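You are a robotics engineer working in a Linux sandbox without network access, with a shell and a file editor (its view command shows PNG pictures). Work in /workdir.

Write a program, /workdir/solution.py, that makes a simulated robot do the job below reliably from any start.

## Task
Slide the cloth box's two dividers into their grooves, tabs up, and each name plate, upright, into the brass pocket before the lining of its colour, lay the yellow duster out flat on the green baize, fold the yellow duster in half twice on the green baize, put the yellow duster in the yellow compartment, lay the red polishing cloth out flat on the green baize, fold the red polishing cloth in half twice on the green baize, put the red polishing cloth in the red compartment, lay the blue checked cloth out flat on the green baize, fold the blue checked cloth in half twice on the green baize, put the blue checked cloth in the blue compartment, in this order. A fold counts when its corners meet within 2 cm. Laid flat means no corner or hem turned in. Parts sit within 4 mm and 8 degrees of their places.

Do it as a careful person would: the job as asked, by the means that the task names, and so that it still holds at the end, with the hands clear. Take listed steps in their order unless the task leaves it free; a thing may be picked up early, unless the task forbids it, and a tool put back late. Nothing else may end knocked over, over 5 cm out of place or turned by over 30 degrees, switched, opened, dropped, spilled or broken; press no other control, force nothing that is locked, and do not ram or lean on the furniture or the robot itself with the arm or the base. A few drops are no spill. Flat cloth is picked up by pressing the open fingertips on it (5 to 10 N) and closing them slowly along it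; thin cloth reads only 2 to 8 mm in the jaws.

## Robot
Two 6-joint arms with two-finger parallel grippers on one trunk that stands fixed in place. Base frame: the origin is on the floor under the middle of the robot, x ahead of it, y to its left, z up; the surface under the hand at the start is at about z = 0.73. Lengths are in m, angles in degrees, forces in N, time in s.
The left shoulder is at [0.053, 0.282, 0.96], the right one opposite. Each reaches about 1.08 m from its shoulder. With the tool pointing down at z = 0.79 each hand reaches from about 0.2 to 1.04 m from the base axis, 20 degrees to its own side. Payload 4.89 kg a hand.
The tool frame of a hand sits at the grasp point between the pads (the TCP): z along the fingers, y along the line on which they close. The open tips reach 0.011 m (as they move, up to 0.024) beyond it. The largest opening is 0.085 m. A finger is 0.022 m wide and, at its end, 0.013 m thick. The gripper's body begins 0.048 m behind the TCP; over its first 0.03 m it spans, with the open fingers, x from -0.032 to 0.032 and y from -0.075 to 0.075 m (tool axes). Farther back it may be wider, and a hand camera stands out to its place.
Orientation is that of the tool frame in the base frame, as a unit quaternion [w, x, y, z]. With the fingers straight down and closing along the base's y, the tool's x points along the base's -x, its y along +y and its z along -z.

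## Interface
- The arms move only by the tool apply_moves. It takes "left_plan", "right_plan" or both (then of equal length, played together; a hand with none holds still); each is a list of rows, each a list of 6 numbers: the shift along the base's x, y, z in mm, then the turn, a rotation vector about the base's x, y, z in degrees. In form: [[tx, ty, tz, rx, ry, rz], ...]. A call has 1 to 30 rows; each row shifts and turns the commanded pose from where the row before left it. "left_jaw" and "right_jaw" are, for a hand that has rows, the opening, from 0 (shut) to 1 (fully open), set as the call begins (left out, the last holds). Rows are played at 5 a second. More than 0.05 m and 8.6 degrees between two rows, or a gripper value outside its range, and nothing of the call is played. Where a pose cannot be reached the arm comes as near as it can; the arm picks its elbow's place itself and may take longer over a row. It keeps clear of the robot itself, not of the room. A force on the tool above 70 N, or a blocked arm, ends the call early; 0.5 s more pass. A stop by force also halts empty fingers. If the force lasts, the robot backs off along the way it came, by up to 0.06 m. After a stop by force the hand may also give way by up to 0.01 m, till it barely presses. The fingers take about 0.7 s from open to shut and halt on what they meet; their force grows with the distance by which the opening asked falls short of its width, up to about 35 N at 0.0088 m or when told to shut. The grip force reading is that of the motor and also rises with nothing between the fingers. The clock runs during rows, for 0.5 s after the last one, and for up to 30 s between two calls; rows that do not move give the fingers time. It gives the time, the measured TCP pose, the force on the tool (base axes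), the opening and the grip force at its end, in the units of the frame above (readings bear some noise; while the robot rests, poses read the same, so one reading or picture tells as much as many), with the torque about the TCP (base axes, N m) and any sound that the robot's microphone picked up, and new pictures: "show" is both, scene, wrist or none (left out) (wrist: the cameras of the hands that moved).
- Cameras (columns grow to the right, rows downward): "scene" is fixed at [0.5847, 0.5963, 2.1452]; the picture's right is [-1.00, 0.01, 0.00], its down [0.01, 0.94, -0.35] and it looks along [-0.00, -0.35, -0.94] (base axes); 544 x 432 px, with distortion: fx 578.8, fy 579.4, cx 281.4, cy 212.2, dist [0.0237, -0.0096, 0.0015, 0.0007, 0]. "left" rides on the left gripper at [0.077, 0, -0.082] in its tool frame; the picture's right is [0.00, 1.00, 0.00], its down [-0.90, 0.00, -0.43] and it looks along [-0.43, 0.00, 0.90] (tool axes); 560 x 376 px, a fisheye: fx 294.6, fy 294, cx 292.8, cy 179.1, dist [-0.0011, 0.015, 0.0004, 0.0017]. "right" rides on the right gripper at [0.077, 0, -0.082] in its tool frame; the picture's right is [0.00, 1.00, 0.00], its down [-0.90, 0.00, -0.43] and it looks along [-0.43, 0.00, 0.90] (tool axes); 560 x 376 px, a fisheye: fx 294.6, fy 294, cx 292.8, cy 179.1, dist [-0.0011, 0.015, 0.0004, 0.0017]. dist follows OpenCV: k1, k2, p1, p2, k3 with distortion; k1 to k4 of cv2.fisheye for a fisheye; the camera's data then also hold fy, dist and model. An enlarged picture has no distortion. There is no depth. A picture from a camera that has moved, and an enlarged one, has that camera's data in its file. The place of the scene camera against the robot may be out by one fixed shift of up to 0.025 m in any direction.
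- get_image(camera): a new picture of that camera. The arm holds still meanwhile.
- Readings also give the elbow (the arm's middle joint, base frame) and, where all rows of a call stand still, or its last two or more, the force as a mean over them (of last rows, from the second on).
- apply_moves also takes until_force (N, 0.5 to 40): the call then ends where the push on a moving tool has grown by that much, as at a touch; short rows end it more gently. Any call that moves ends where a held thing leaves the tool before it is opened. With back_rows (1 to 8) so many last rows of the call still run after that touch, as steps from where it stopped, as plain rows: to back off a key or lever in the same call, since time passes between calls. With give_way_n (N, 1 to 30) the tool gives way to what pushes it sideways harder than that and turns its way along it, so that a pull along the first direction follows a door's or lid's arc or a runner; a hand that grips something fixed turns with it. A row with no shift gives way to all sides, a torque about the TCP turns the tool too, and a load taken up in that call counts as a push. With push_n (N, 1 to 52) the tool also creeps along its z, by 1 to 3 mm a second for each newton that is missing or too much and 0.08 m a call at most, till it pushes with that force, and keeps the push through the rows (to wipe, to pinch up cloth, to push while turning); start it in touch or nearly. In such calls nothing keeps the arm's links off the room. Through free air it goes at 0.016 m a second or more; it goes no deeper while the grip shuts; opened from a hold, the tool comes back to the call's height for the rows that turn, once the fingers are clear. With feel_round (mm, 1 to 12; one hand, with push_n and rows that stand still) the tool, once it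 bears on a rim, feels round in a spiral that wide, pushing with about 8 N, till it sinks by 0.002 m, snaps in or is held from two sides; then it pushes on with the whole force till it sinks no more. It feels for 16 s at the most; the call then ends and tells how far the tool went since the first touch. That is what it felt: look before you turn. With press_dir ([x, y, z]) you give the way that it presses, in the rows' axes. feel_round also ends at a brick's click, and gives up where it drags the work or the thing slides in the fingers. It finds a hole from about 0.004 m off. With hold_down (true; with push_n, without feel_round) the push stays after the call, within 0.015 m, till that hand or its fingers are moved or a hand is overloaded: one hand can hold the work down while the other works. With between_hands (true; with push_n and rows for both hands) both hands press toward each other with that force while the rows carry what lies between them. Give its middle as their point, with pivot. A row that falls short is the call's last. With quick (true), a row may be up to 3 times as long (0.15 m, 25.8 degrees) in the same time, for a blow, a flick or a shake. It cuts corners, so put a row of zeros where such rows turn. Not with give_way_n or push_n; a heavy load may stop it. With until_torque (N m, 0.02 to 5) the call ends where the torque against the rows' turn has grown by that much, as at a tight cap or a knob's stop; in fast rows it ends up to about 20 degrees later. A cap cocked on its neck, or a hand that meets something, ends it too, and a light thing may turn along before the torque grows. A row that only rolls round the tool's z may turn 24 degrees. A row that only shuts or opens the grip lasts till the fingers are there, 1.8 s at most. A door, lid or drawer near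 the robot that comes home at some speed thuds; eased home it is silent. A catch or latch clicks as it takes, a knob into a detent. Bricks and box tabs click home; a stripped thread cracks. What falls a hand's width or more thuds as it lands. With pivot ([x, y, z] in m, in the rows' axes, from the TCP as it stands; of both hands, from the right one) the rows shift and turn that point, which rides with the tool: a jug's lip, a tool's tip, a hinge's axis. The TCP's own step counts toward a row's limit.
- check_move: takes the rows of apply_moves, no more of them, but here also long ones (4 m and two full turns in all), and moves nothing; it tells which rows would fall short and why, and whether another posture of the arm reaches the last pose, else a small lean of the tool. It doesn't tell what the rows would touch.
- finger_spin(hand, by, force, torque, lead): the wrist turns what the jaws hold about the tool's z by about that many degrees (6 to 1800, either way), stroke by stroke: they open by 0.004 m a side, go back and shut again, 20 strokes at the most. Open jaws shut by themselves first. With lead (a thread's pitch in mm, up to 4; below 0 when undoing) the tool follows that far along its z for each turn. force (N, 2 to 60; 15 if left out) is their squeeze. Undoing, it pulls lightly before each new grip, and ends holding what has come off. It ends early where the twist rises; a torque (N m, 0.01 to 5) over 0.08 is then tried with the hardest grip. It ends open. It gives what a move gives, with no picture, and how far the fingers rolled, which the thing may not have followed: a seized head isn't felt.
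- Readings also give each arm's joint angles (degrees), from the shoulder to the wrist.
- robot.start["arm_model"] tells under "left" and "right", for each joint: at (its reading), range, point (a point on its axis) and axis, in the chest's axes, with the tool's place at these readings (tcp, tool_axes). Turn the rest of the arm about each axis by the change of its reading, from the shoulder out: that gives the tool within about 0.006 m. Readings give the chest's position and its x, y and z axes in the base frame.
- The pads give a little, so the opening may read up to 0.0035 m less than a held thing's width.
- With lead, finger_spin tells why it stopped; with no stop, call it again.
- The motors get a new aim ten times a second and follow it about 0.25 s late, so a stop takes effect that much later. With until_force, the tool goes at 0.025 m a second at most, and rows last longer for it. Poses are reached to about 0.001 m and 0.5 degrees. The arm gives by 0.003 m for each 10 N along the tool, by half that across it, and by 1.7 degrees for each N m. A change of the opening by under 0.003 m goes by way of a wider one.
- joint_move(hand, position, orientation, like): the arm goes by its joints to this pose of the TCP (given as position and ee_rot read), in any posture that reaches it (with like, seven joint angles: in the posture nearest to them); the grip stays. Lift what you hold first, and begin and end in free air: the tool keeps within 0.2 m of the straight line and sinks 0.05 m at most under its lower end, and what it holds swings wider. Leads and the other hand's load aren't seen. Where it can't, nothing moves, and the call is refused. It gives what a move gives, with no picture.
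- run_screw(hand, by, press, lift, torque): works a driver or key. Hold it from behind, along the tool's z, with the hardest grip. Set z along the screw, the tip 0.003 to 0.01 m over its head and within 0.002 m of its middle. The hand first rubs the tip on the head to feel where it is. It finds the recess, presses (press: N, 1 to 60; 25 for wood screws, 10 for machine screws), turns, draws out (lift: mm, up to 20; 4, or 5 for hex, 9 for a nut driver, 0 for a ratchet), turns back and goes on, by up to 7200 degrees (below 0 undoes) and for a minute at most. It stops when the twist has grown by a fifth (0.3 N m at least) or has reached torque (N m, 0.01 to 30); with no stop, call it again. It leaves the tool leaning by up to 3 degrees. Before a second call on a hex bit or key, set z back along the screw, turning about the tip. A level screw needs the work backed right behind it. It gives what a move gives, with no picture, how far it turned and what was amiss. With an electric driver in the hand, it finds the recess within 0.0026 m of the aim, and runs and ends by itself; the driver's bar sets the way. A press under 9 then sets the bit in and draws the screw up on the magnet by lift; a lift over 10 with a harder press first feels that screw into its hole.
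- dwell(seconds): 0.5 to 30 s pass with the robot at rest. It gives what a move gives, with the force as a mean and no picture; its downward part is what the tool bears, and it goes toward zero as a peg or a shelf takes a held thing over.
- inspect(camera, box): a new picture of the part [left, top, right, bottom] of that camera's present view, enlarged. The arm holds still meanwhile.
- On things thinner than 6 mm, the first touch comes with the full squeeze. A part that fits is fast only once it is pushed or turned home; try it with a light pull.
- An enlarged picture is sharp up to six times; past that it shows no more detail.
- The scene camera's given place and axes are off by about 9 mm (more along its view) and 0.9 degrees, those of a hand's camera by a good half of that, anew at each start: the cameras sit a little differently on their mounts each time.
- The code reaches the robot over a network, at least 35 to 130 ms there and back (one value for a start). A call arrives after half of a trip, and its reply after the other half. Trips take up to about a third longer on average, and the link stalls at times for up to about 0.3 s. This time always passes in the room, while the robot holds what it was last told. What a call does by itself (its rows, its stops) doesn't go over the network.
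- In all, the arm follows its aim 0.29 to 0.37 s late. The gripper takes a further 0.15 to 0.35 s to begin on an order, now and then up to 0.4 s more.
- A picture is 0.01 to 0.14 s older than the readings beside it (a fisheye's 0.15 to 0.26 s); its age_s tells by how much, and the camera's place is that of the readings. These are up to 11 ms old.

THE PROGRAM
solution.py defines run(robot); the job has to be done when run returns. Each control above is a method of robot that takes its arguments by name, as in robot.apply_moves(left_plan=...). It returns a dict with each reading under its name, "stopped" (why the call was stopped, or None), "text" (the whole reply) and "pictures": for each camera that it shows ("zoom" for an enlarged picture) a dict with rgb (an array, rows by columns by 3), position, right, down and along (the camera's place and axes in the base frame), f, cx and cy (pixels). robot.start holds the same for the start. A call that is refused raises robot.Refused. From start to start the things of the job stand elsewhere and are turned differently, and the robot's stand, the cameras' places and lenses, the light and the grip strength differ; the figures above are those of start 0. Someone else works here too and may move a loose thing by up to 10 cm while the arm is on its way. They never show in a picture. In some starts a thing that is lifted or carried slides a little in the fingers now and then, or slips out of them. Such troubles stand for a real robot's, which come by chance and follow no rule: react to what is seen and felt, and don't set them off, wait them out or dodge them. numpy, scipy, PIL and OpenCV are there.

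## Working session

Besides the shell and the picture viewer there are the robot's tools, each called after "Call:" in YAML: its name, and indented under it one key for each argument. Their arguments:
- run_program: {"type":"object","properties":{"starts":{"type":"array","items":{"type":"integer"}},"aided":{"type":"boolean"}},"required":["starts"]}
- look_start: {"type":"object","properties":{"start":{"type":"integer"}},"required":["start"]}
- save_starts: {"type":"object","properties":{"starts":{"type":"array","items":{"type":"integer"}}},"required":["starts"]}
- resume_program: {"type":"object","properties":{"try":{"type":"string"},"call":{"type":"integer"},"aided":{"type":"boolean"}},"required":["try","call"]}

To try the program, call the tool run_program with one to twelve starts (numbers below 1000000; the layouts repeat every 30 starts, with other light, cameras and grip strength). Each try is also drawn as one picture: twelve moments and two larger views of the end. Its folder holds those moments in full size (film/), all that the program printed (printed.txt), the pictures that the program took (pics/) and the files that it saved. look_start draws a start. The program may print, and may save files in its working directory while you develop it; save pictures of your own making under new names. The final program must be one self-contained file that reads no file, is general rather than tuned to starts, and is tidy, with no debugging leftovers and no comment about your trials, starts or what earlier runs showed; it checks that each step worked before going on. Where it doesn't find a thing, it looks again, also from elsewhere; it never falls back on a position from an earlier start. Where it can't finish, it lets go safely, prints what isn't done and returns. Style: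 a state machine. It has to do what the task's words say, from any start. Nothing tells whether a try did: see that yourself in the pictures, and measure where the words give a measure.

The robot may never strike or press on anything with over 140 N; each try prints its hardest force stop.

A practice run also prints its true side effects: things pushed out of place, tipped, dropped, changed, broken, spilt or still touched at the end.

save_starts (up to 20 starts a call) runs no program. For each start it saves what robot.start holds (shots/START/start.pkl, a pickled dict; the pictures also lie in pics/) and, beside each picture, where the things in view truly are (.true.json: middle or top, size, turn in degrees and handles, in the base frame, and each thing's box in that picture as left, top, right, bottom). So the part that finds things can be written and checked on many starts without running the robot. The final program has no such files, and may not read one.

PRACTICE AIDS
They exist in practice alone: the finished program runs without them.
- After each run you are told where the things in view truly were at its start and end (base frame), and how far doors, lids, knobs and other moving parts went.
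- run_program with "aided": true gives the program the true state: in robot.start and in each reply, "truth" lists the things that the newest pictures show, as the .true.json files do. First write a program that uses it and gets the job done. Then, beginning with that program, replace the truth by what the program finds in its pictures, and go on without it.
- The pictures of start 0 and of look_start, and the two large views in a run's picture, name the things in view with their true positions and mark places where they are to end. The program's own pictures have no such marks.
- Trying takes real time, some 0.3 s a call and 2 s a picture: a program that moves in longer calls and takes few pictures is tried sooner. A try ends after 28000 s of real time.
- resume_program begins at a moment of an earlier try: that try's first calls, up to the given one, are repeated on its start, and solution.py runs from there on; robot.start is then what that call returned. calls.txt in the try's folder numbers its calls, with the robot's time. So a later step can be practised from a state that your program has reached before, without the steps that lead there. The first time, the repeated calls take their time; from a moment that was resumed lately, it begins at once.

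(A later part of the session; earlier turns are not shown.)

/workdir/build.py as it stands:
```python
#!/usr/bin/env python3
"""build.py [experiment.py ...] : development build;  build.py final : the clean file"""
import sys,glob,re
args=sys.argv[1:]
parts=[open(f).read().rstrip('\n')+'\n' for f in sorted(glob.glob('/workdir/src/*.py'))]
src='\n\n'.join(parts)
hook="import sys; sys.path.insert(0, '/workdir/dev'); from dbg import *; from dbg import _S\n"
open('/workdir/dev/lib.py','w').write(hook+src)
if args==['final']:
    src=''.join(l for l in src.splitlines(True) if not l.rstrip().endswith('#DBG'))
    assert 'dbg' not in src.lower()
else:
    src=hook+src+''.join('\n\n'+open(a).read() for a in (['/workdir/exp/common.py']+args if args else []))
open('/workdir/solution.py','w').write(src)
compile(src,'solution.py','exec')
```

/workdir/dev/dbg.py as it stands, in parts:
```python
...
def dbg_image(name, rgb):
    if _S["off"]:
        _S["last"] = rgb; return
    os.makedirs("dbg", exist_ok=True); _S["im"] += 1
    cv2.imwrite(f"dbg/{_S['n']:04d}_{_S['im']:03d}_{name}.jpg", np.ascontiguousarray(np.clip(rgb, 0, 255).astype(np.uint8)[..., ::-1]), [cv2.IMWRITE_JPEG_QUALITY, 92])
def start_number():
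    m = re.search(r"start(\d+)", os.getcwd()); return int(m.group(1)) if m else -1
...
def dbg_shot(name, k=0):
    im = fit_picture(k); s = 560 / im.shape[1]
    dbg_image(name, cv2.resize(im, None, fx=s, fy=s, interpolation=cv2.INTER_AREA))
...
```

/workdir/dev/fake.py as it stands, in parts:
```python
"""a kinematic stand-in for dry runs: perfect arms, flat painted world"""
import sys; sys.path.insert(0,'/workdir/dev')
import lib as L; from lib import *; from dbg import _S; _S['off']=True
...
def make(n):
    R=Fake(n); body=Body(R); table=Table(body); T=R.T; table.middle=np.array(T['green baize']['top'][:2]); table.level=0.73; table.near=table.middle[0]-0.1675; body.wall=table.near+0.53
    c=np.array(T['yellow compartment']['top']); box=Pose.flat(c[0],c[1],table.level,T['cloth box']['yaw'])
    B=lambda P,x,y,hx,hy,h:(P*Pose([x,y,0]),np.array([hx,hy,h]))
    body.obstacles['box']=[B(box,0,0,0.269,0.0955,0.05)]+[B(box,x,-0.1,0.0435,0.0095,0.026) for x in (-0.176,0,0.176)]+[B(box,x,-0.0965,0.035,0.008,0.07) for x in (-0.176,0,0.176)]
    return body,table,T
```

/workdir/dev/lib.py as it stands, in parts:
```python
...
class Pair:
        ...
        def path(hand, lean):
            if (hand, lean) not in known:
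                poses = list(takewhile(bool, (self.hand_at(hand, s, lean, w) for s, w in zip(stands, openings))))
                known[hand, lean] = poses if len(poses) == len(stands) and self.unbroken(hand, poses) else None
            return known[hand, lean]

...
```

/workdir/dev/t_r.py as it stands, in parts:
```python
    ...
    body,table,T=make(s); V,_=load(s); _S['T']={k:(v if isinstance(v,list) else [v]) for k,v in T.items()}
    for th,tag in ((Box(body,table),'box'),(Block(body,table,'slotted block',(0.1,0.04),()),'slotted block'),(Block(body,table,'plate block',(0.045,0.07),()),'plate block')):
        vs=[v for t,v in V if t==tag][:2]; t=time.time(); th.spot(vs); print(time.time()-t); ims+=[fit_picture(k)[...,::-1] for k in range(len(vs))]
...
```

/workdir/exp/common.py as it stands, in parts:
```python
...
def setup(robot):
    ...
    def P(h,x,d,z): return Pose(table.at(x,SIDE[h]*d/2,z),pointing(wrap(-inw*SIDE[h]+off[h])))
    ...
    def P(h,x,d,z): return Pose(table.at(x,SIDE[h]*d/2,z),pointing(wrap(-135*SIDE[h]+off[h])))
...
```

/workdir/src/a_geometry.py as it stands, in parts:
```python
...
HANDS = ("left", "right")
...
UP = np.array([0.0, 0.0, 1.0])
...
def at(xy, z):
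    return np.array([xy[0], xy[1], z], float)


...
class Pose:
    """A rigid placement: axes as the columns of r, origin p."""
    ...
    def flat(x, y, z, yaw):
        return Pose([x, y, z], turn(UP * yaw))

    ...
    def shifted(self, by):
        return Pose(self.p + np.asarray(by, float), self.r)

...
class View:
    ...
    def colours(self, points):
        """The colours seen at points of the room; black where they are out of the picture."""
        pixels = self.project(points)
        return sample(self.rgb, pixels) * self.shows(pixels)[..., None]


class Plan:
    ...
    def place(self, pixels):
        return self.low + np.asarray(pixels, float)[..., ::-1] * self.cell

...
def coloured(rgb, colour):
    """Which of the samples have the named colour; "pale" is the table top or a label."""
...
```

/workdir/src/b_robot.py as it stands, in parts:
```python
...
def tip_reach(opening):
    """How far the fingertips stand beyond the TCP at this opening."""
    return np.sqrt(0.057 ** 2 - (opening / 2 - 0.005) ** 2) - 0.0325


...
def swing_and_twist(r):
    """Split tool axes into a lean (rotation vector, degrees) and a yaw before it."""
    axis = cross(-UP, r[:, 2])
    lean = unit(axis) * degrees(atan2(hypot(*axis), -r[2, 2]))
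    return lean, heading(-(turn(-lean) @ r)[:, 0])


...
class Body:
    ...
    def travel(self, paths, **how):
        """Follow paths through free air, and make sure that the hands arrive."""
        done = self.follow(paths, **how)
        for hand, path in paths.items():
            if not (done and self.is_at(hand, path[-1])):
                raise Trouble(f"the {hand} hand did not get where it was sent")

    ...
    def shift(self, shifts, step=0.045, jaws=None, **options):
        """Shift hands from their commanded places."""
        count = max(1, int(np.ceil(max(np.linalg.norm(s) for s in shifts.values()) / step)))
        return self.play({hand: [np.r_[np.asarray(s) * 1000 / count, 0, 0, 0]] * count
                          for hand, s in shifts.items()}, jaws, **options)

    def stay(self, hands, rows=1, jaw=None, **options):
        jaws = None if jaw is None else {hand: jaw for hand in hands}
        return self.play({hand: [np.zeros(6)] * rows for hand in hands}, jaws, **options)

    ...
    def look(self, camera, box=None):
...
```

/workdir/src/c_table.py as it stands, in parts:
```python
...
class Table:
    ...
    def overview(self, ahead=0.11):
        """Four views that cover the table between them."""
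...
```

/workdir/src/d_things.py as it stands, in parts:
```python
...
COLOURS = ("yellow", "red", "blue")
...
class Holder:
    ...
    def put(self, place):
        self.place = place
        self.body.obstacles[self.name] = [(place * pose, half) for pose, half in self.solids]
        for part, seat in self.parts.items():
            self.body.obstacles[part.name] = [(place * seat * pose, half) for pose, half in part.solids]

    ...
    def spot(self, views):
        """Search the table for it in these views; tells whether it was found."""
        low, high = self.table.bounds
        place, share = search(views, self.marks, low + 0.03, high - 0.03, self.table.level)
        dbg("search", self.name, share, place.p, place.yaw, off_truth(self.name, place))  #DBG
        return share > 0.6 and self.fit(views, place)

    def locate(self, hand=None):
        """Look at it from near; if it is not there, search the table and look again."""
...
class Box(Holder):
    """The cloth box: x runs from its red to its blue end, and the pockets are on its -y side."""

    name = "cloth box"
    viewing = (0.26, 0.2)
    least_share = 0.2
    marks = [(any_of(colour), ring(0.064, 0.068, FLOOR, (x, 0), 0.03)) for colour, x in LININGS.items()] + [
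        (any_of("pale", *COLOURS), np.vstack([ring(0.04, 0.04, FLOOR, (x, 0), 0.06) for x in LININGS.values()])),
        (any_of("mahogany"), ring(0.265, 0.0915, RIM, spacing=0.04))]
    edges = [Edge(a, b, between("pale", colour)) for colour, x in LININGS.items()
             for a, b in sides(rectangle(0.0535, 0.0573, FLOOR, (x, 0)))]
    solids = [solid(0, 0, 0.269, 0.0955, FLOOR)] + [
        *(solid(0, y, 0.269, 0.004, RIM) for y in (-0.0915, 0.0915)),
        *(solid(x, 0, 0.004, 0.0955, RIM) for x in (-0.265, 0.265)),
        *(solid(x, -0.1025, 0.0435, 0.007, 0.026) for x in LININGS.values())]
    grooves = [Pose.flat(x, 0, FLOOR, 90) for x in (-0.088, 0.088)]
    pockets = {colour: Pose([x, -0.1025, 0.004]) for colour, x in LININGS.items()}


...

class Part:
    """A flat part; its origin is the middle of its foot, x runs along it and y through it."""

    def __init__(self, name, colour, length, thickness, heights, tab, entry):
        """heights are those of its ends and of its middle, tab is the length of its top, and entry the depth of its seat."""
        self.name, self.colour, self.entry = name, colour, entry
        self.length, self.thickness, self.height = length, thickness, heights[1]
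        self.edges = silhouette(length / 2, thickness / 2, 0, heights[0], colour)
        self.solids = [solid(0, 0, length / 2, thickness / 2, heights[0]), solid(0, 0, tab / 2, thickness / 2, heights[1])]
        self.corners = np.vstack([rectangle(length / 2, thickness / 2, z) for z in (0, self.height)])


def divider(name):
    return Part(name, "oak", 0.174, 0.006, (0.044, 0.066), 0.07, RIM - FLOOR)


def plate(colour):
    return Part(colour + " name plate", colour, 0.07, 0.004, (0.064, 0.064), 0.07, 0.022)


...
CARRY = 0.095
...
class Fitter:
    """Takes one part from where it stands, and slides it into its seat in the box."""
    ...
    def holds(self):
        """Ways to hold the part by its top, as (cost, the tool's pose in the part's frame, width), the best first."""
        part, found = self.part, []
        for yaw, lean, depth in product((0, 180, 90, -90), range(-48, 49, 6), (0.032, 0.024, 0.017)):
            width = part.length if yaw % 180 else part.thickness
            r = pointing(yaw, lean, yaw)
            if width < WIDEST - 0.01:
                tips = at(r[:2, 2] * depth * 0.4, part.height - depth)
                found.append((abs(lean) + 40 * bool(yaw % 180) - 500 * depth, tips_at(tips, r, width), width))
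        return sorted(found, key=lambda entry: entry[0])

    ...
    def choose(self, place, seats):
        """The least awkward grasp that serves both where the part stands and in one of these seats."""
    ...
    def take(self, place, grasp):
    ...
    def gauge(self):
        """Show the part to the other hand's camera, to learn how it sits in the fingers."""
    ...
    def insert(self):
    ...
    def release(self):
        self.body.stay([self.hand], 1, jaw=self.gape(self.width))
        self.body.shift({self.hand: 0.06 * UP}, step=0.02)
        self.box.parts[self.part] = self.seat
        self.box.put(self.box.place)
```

View /workdir/v/a.png

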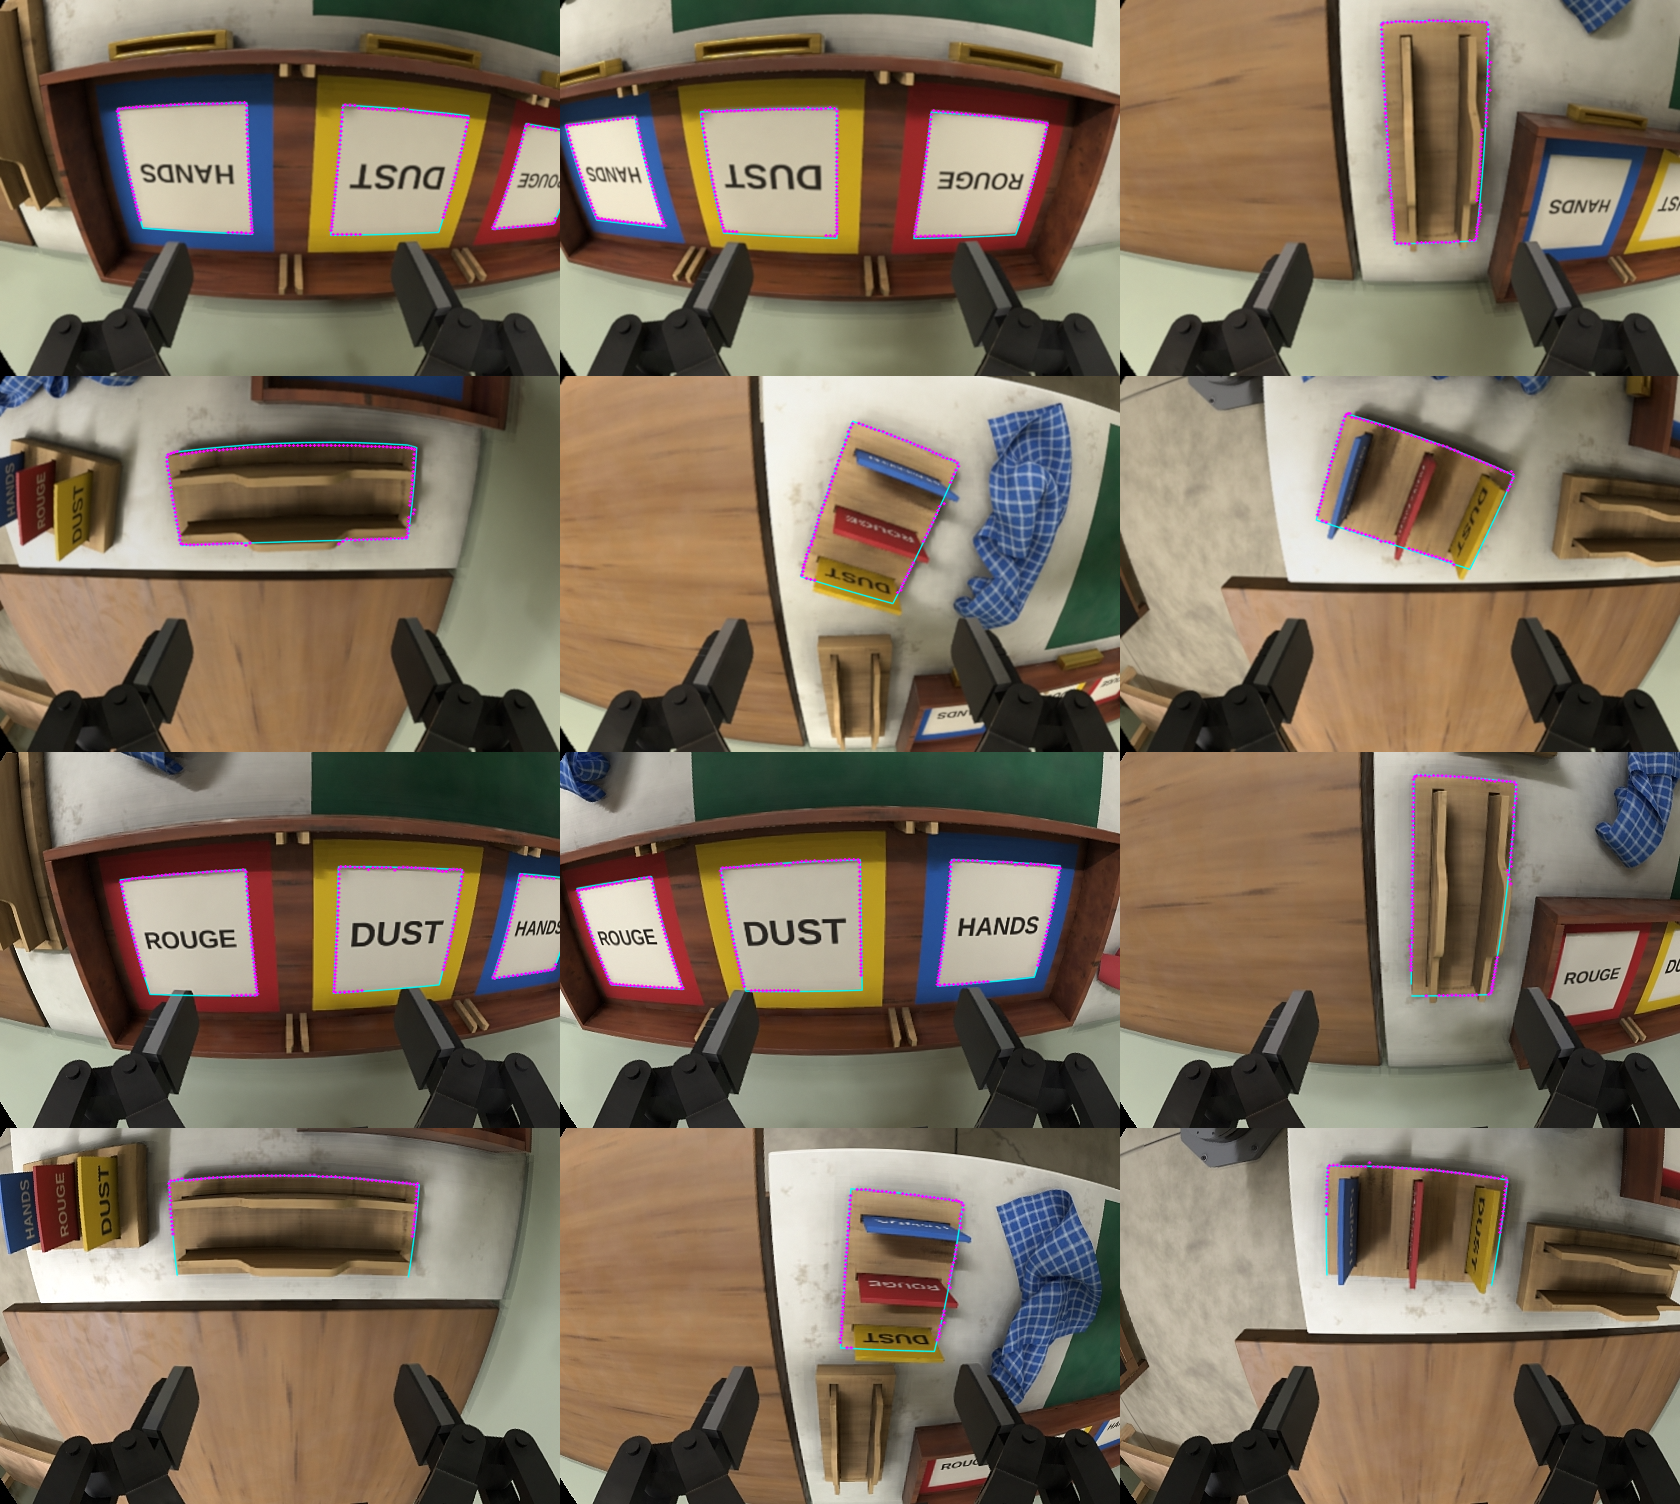

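```bash
cd /workdir; python3 - <<'E'
s=open('src/d_things.py').read()
s=s.replace('''class Part:
''','''class PlateBlock(Block):
    def __init__(self, body, table):
        super().__init__(body, table, "plate block", (0.045, 0.07), [Pose([0, y, 0.004]) for y in (-0.048, 0, 0.048)])

    def stock(self, views, parts):
        """Work out in which slots these plates stand."""
        def share(part, slot):
            points = (self.place * slot)([(x, 0, z) for x in np.linspace(-0.03, 0.03, 13) for z in (0.055, 0.058, 0.061)])
            return np.mean([coloured(view.colours(points), part.colour) for view in views])

        shares = {part: [share(part, slot) for slot in self.slots] for part in parts}
        dbg("stock", {p.name: np.round(v, 2) for p, v in shares.items()})  #DBG
        self.parts = {part: self.slots[np.argmax(found)] for part, found in shares.items() if max(found) > 0.4}
        self.put(self.place)


class SlottedBlock(Block):
    def __init__(self, body, table):
        super().__init__(body, table, "slotted block", (0.1, 0.04), [Pose([0, y, 0.005]) for y in (-0.022, 0.022)])

    def stock(self, views, parts):
        self.parts = self.parts or dict(zip(parts, self.slots))
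        self.put(self.place)


class Part:
''')
open('src/d_things.py','w').write(s)
E
cat > dev/t_g.py <<'E'
import sys,pickle,time; sys.path[:0]=['/workdir/dev','/workdir']
from fake import *; from dbg import _S
for n in range(30):
    body,table,T=make(n); body.obstacles.clear(); box=Box(body,table); c=T['yellow compartment']['top']; box.put(Pose.flat(c[0],c[1],0.73,T['cloth box']['yaw']))
    sb=SlottedBlock(body,table); t=T.get('slotted block',{'centre':table.at(0.2,-0.44),'yaw':-90}); sb.place=Pose.flat(*t['centre'][:2],0.73,t['yaw']+90); sb.stock([], [divider('divider 1'),divider('divider 2')])
    pb=PlateBlock(body,table); t=T['plate block']; pb.parts=dict(zip([plate(c) for c in ('blue','red','yellow')],pb.slots)); pb.put(Pose.flat(*t['centre'][:2],0.73,t['yaw']))
    out=[]; t0=time.time()
    for b in (sb,pb):
        for k,(part,slot) in enumerate(list(b.parts.items())):
            f=Fitter(body,table,box,part)
            try:
                g=f.choose(b.place*slot,[box.grooves[k]] if b is sb else [box.pockets[part.colour]])
                out.append(f"{g.hand[0]}{'E' if g.width>0.01 else 'F'}{np.linalg.norm(swing_and_twist(g.tool.r)[0]):3.0f} d{(part.height-g.tool([0,0,tip_reach(g.width)])[2])*1000:.0f}")
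                box.parts[part]=g.seat; del b.parts[part]; box.put(box.place)
            except Trouble as e: out.append('XXXX')
    print(n,out,round(time.time()-t0,1))
E
python3 build.py; cd dev; python3 t_g.py
```

```text
0 ['rF 18 d29', 'rF  0 d32', 'rE  6 d16', 'rE  6 d16', 'rE  6 d16'] 4.7
1 ['rF  0 d32', 'rF  0 d32', 'rE  6 d16', 'rE  6 d16', 'rE  6 d16'] 3.5
2 ['rF  0 d32', 'rF  0 d32', 'rE  6 d16', 'rE  6 d16', 'rE  6 d16'] 4.6
3 ['lF  0 d32', 'lF  0 d32', 'rE  6 d16', 'lE  6 d16', 'lE  6 d16'] 4.1
4 ['rF  6 d31', 'rF  0 d32', 'rE  6 d16', 'rE  6 d16', 'rE  6 d16'] 4.7
5 ['rF  0 d32', 'rF  0 d32', 'rE  6 d16', 'rE  6 d16', 'rE  6 d16'] 5.0
6 ['rF  0 d32', 'rF  0 d32', 'rE  6 d16', 'rE  6 d16', 'rE  6 d16'] 4.4
7 ['rF  0 d32', 'rF 18 d29', 'lE 42 d10', 'rE 42 d10', 'rE 42 d10'] 1.5
8 ['rF  0 d32', 'rF  0 d32', 'rE  6 d16', 'rE  6 d16', 'rE  6 d16'] 5.1
9 ['rF  6 d31', 'rF  0 d32', 'rE  6 d16', 'rE  6 d16', 'rE  6 d16'] 4.7
10 ['rF  6 d31', 'rF  0 d32', 'rE  6 d16', 'rE  6 d16', 'rE  6 d16'] 5.3
11 ['rF  0 d32', 'rF  0 d32', 'rE  6 d16', 'rE  6 d16', 'rE  6 d16'] 7.2
12 ['rF  0 d32', 'rF  0 d32', 'rE  6 d16', 'rE  6 d16', 'rE  6 d16'] 6.3
13 ['rF 12 d30', 'rF  0 d32', 'rE  6 d16', 'rE  6 d16', 'rE  6 d16'] 4.7
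14 ['rF  0 d32', 'rF  0 d32', 'rE  6 d16', 'rE  6 d16', 'rE  6 d16'] 5.3
15 ['rF  0 d32', 'rF  0 d32', 'rE  6 d16', 'rE  6 d16', 'rE  6 d16'] 5.5
16 ['rF  0 d32', 'rF  6 d31', 'lE 42 d10', 'rE 42 d10', 'rE 42 d10'] 2.4
17 ['rF  0 d32', 'rF  0 d32', 'rE  6 d16', 'rE  6 d16', 'rE  6 d16'] 4.2
18 ['rF 12 d30', 'rF  0 d32', 'rE  6 d16', 'rE  6 d16', 'rE  6 d16'] 5.6
19 ['rF 18 d29', 'rF  6 d31', 'rE  6 d16', 'rE  6 d16', 'rE  6 d16'] 4.8
20 ['rF 12 d30', 'rF  0 d32', 'rE  6 d16', 'rE  6 d16', 'rE  6 d16'] 5.7
21 ['rF 18 d29', 'rF  0 d32', 'rE  6 d16', 'rE 12 d15', 'rE  6 d16'] 5.4
22 ['rF  0 d32', 'rF  0 d32', 'rE  6 d16', 'rE  6 d16', 'rE  6 d16'] 5.5
23 ['rF  0 d32', 'rF  0 d32', 'rE  6 d16', 'rE  6 d16', 'rE  6 d16'] 5.8
24 ['rF  0 d32', 'rF  0 d32', 'rE  6 d16', 'rE  6 d16', 'rE  6 d16'] 5.4
25 ['rF  0 d32', 'rF  0 d32', 'rE  6 d16', 'rE  6 d16', 'rE  6 d16'] 5.2
26 ['rF  0 d32', 'rF  0 d32', 'rE  6 d16', 'rE  6 d16', 'rE  6 d16'] 3.7
27 ['rF 12 d30', 'rF  0 d32', 'rE  6 d16', 'rE  6 d16', 'rE  6 d16'] 4.6
28 ['rF  0 d32', 'rF  0 d32', 'rE  6 d16', 'rE  6 d16', 'rE  6 d16'] 5.6
29 ['rF  0 d32', 'rF  0 d32', 'rE  6 d16', 'rE  6 d16', 'rE  6 d16'] 5.6
```

```bash
cd /workdir; sed -i 's/(0.032, 0.024, 0.017)/(0.032, 0.024, 0.015)/' src/d_things.py; python3 build.py; cd dev; python3 t_g.py; cd ..; cat > exp/e18.py <<'E'
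def run(robot):
    body,table=setup(robot); S=start_number()
    box,sb,pb=Box(body,table),SlottedBlock(body,table),PlateBlock(body,table)
    views=table.overview()
    for th in (box,sb,pb): th.spot(views)
    box.locate()
    D=[divider('divider 1'),divider('divider 2')]; P=[plate(c) for c in COLOURS]
    def watcher(name,h):
        if name=='mouth':
            v=body.look(h); dbg_image(name,v.rgb)
    _S['spy']=watcher
    for k,part in enumerate(D+P):
        b,left=(sb,D[k:]) if k<2 else (pb,P[k-2:])
        try:
            b.stock(b.locate(),left); dbg_shot('block')
            f=Fitter(body,table,box,part); place=b.place*b.parts[part]
            g=f.choose(place,[box.grooves[k]] if k<2 else [box.pockets[part.colour]])
            f.take(place,g); del b.parts[part]
            for n in range(3):
                f.gauge()
                if f.insert():
                    f.release(); dbg('SEATED',part.name,n); break
                dbg_image('blocked',body.look(f.hand).rgb)
                body.shift({f.hand:0.04*UP},step=0.01)
            else:
                dbg('FAILED to seat'); body.travel({f.hand:[(place.shifted(CARRY*UP))*f.tool,place.shifted(0.02*UP)*f.tool]}); body.shift({f.hand:-0.02*UP},step=0.004,until_force=5); body.stay([f.hand],1,jaw=0.03); body.shift({f.hand:0.06*UP})
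        except Trouble as e:
            dbg('TROUBLE',part.name,e); dbg_image('trouble',body.look('scene').rgb)
            body.stay(HANDS,1,jaw=0.085); body.shift({h:0.05*UP for h in HANDS})
    for v in box.locate(): dbg_image('end',v.rgb)
    dbg('END',_S['T'])
E
python3 build.py exp/e18.py
```

```text
0 ['rF 18 d29', 'rF  0 d32', 'rF  0 d15', 'rF  6 d14', 'rF  0 d15'] 3.5
1 ['rF  0 d32', 'rF  0 d32', 'rF  0 d15', 'rF  0 d15', 'rF  0 d15'] 2.9
2 ['rF  0 d32', 'rF  0 d32', 'rF  0 d15', 'rF  0 d15', 'rF  0 d15'] 3.2
3 ['lF  0 d32', 'lF  0 d32', 'rF  0 d15', 'lF  0 d15', 'lF  0 d15'] 1.5
4 ['rF  6 d31', 'rF  0 d32', 'lF  0 d15', 'lF  0 d15', 'lF  0 d15'] 2.0
5 ['rF  0 d32', 'rF  0 d32', 'lF  0 d15', 'lF  0 d15', 'lF  0 d15'] 2.1
6 ['rF  0 d32', 'rF  0 d32', 'rF  0 d15', 'rF  0 d15', 'rF  0 d15'] 2.0
7 ['rF  0 d32', 'rF 18 d29', 'lE 24 d11', 'rE 24 d11', 'rE 30 d9'] 1.1
8 ['rF  0 d32', 'rF  0 d32', 'lF  0 d15', 'lF  0 d15', 'rF  0 d15'] 2.0
9 ['rF  6 d31', 'rF  0 d32', 'rF  0 d15', 'rF  0 d15', 'rF  0 d15'] 1.9
10 ['rF  6 d31', 'rF  0 d32', 'lF  0 d15', 'lF  0 d15', 'lF  0 d15'] 1.5
11 ['rF  0 d32', 'rF  0 d32', 'rF  0 d15', 'rF  0 d15', 'rF  0 d15'] 2.3
12 ['rF  0 d32', 'rF  0 d32', 'rF  0 d15', 'rF  0 d15', 'rF  0 d15'] 3.1
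13 ['rF 12 d30', 'rF  0 d32', 'rF  0 d15', 'rF  0 d15', 'rF  0 d15'] 3.1
14 ['rF  0 d32', 'rF  0 d32', 'rF  0 d15', 'rF  0 d15', 'rF  0 d15'] 2.3
15 ['rF  0 d32', 'rF  0 d32', 'rF  0 d15', 'rF  0 d15', 'rF  0 d15'] 2.4
16 ['rF  0 d32', 'rF  6 d31', 'lE 18 d12', 'rE 18 d12', 'rE 18 d12'] 1.0
17 ['rF  0 d32', 'rF  0 d32', 'rF  0 d15', 'rF  0 d15', 'rF  0 d15'] 1.8
18 ['rF 12 d30', 'rF  0 d32', 'rF  0 d15', 'rF  0 d15', 'rF  0 d15'] 1.6
19 ['rF 18 d29', 'rF  6 d31', 'rF  0 d15', 'rF  6 d14', 'rF  0 d15'] 1.6
20 ['rF 12 d30', 'rF  0 d32', 'rF  0 d15', 'rF  0 d15', 'rF  0 d15'] 2.2
21 ['rF 18 d29', 'rF  0 d32', 'rF  0 d15', 'lF 12 d13', 'rF  0 d15'] 1.4
22 ['rF  0 d32', 'rF  0 d32', 'rF  0 d15', 'rF  0 d15', 'rF  0 d15'] 2.1
23 ['rF  0 d32', 'rF  0 d32', 'rF  0 d15', 'rF  0 d15', 'rF  0 d15'] 2.8
24 ['rF  0 d32', 'rF  0 d32', 'rF  0 d15', 'rF  0 d15', 'rF  0 d15'] 2.2
25 ['rF  0 d32', 'rF  0 d32', 'lF  0 d15', 'rF  0 d15', 'rF  0 d15'] 2.0
26 ['rF  0 d32', 'rF  0 d32', 'rF  0 d15', 'rF  0 d15', 'rF  0 d15'] 1.9
27 ['rF 12 d30', 'rF  0 d32', 'rF  0 d15', 'rF  0 d15', 'rF  0 d15'] 2.2
28 ['rF  0 d32', 'rF  0 d32', 'rF  0 d15', 'rF  0 d15', 'rF  0 d15'] 2.2
29 ['rF  0 d32', 'rF  0 d32', 'rF  0 d15', 'rF  0 d15', 'rF  0 d15'] 2.3
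```

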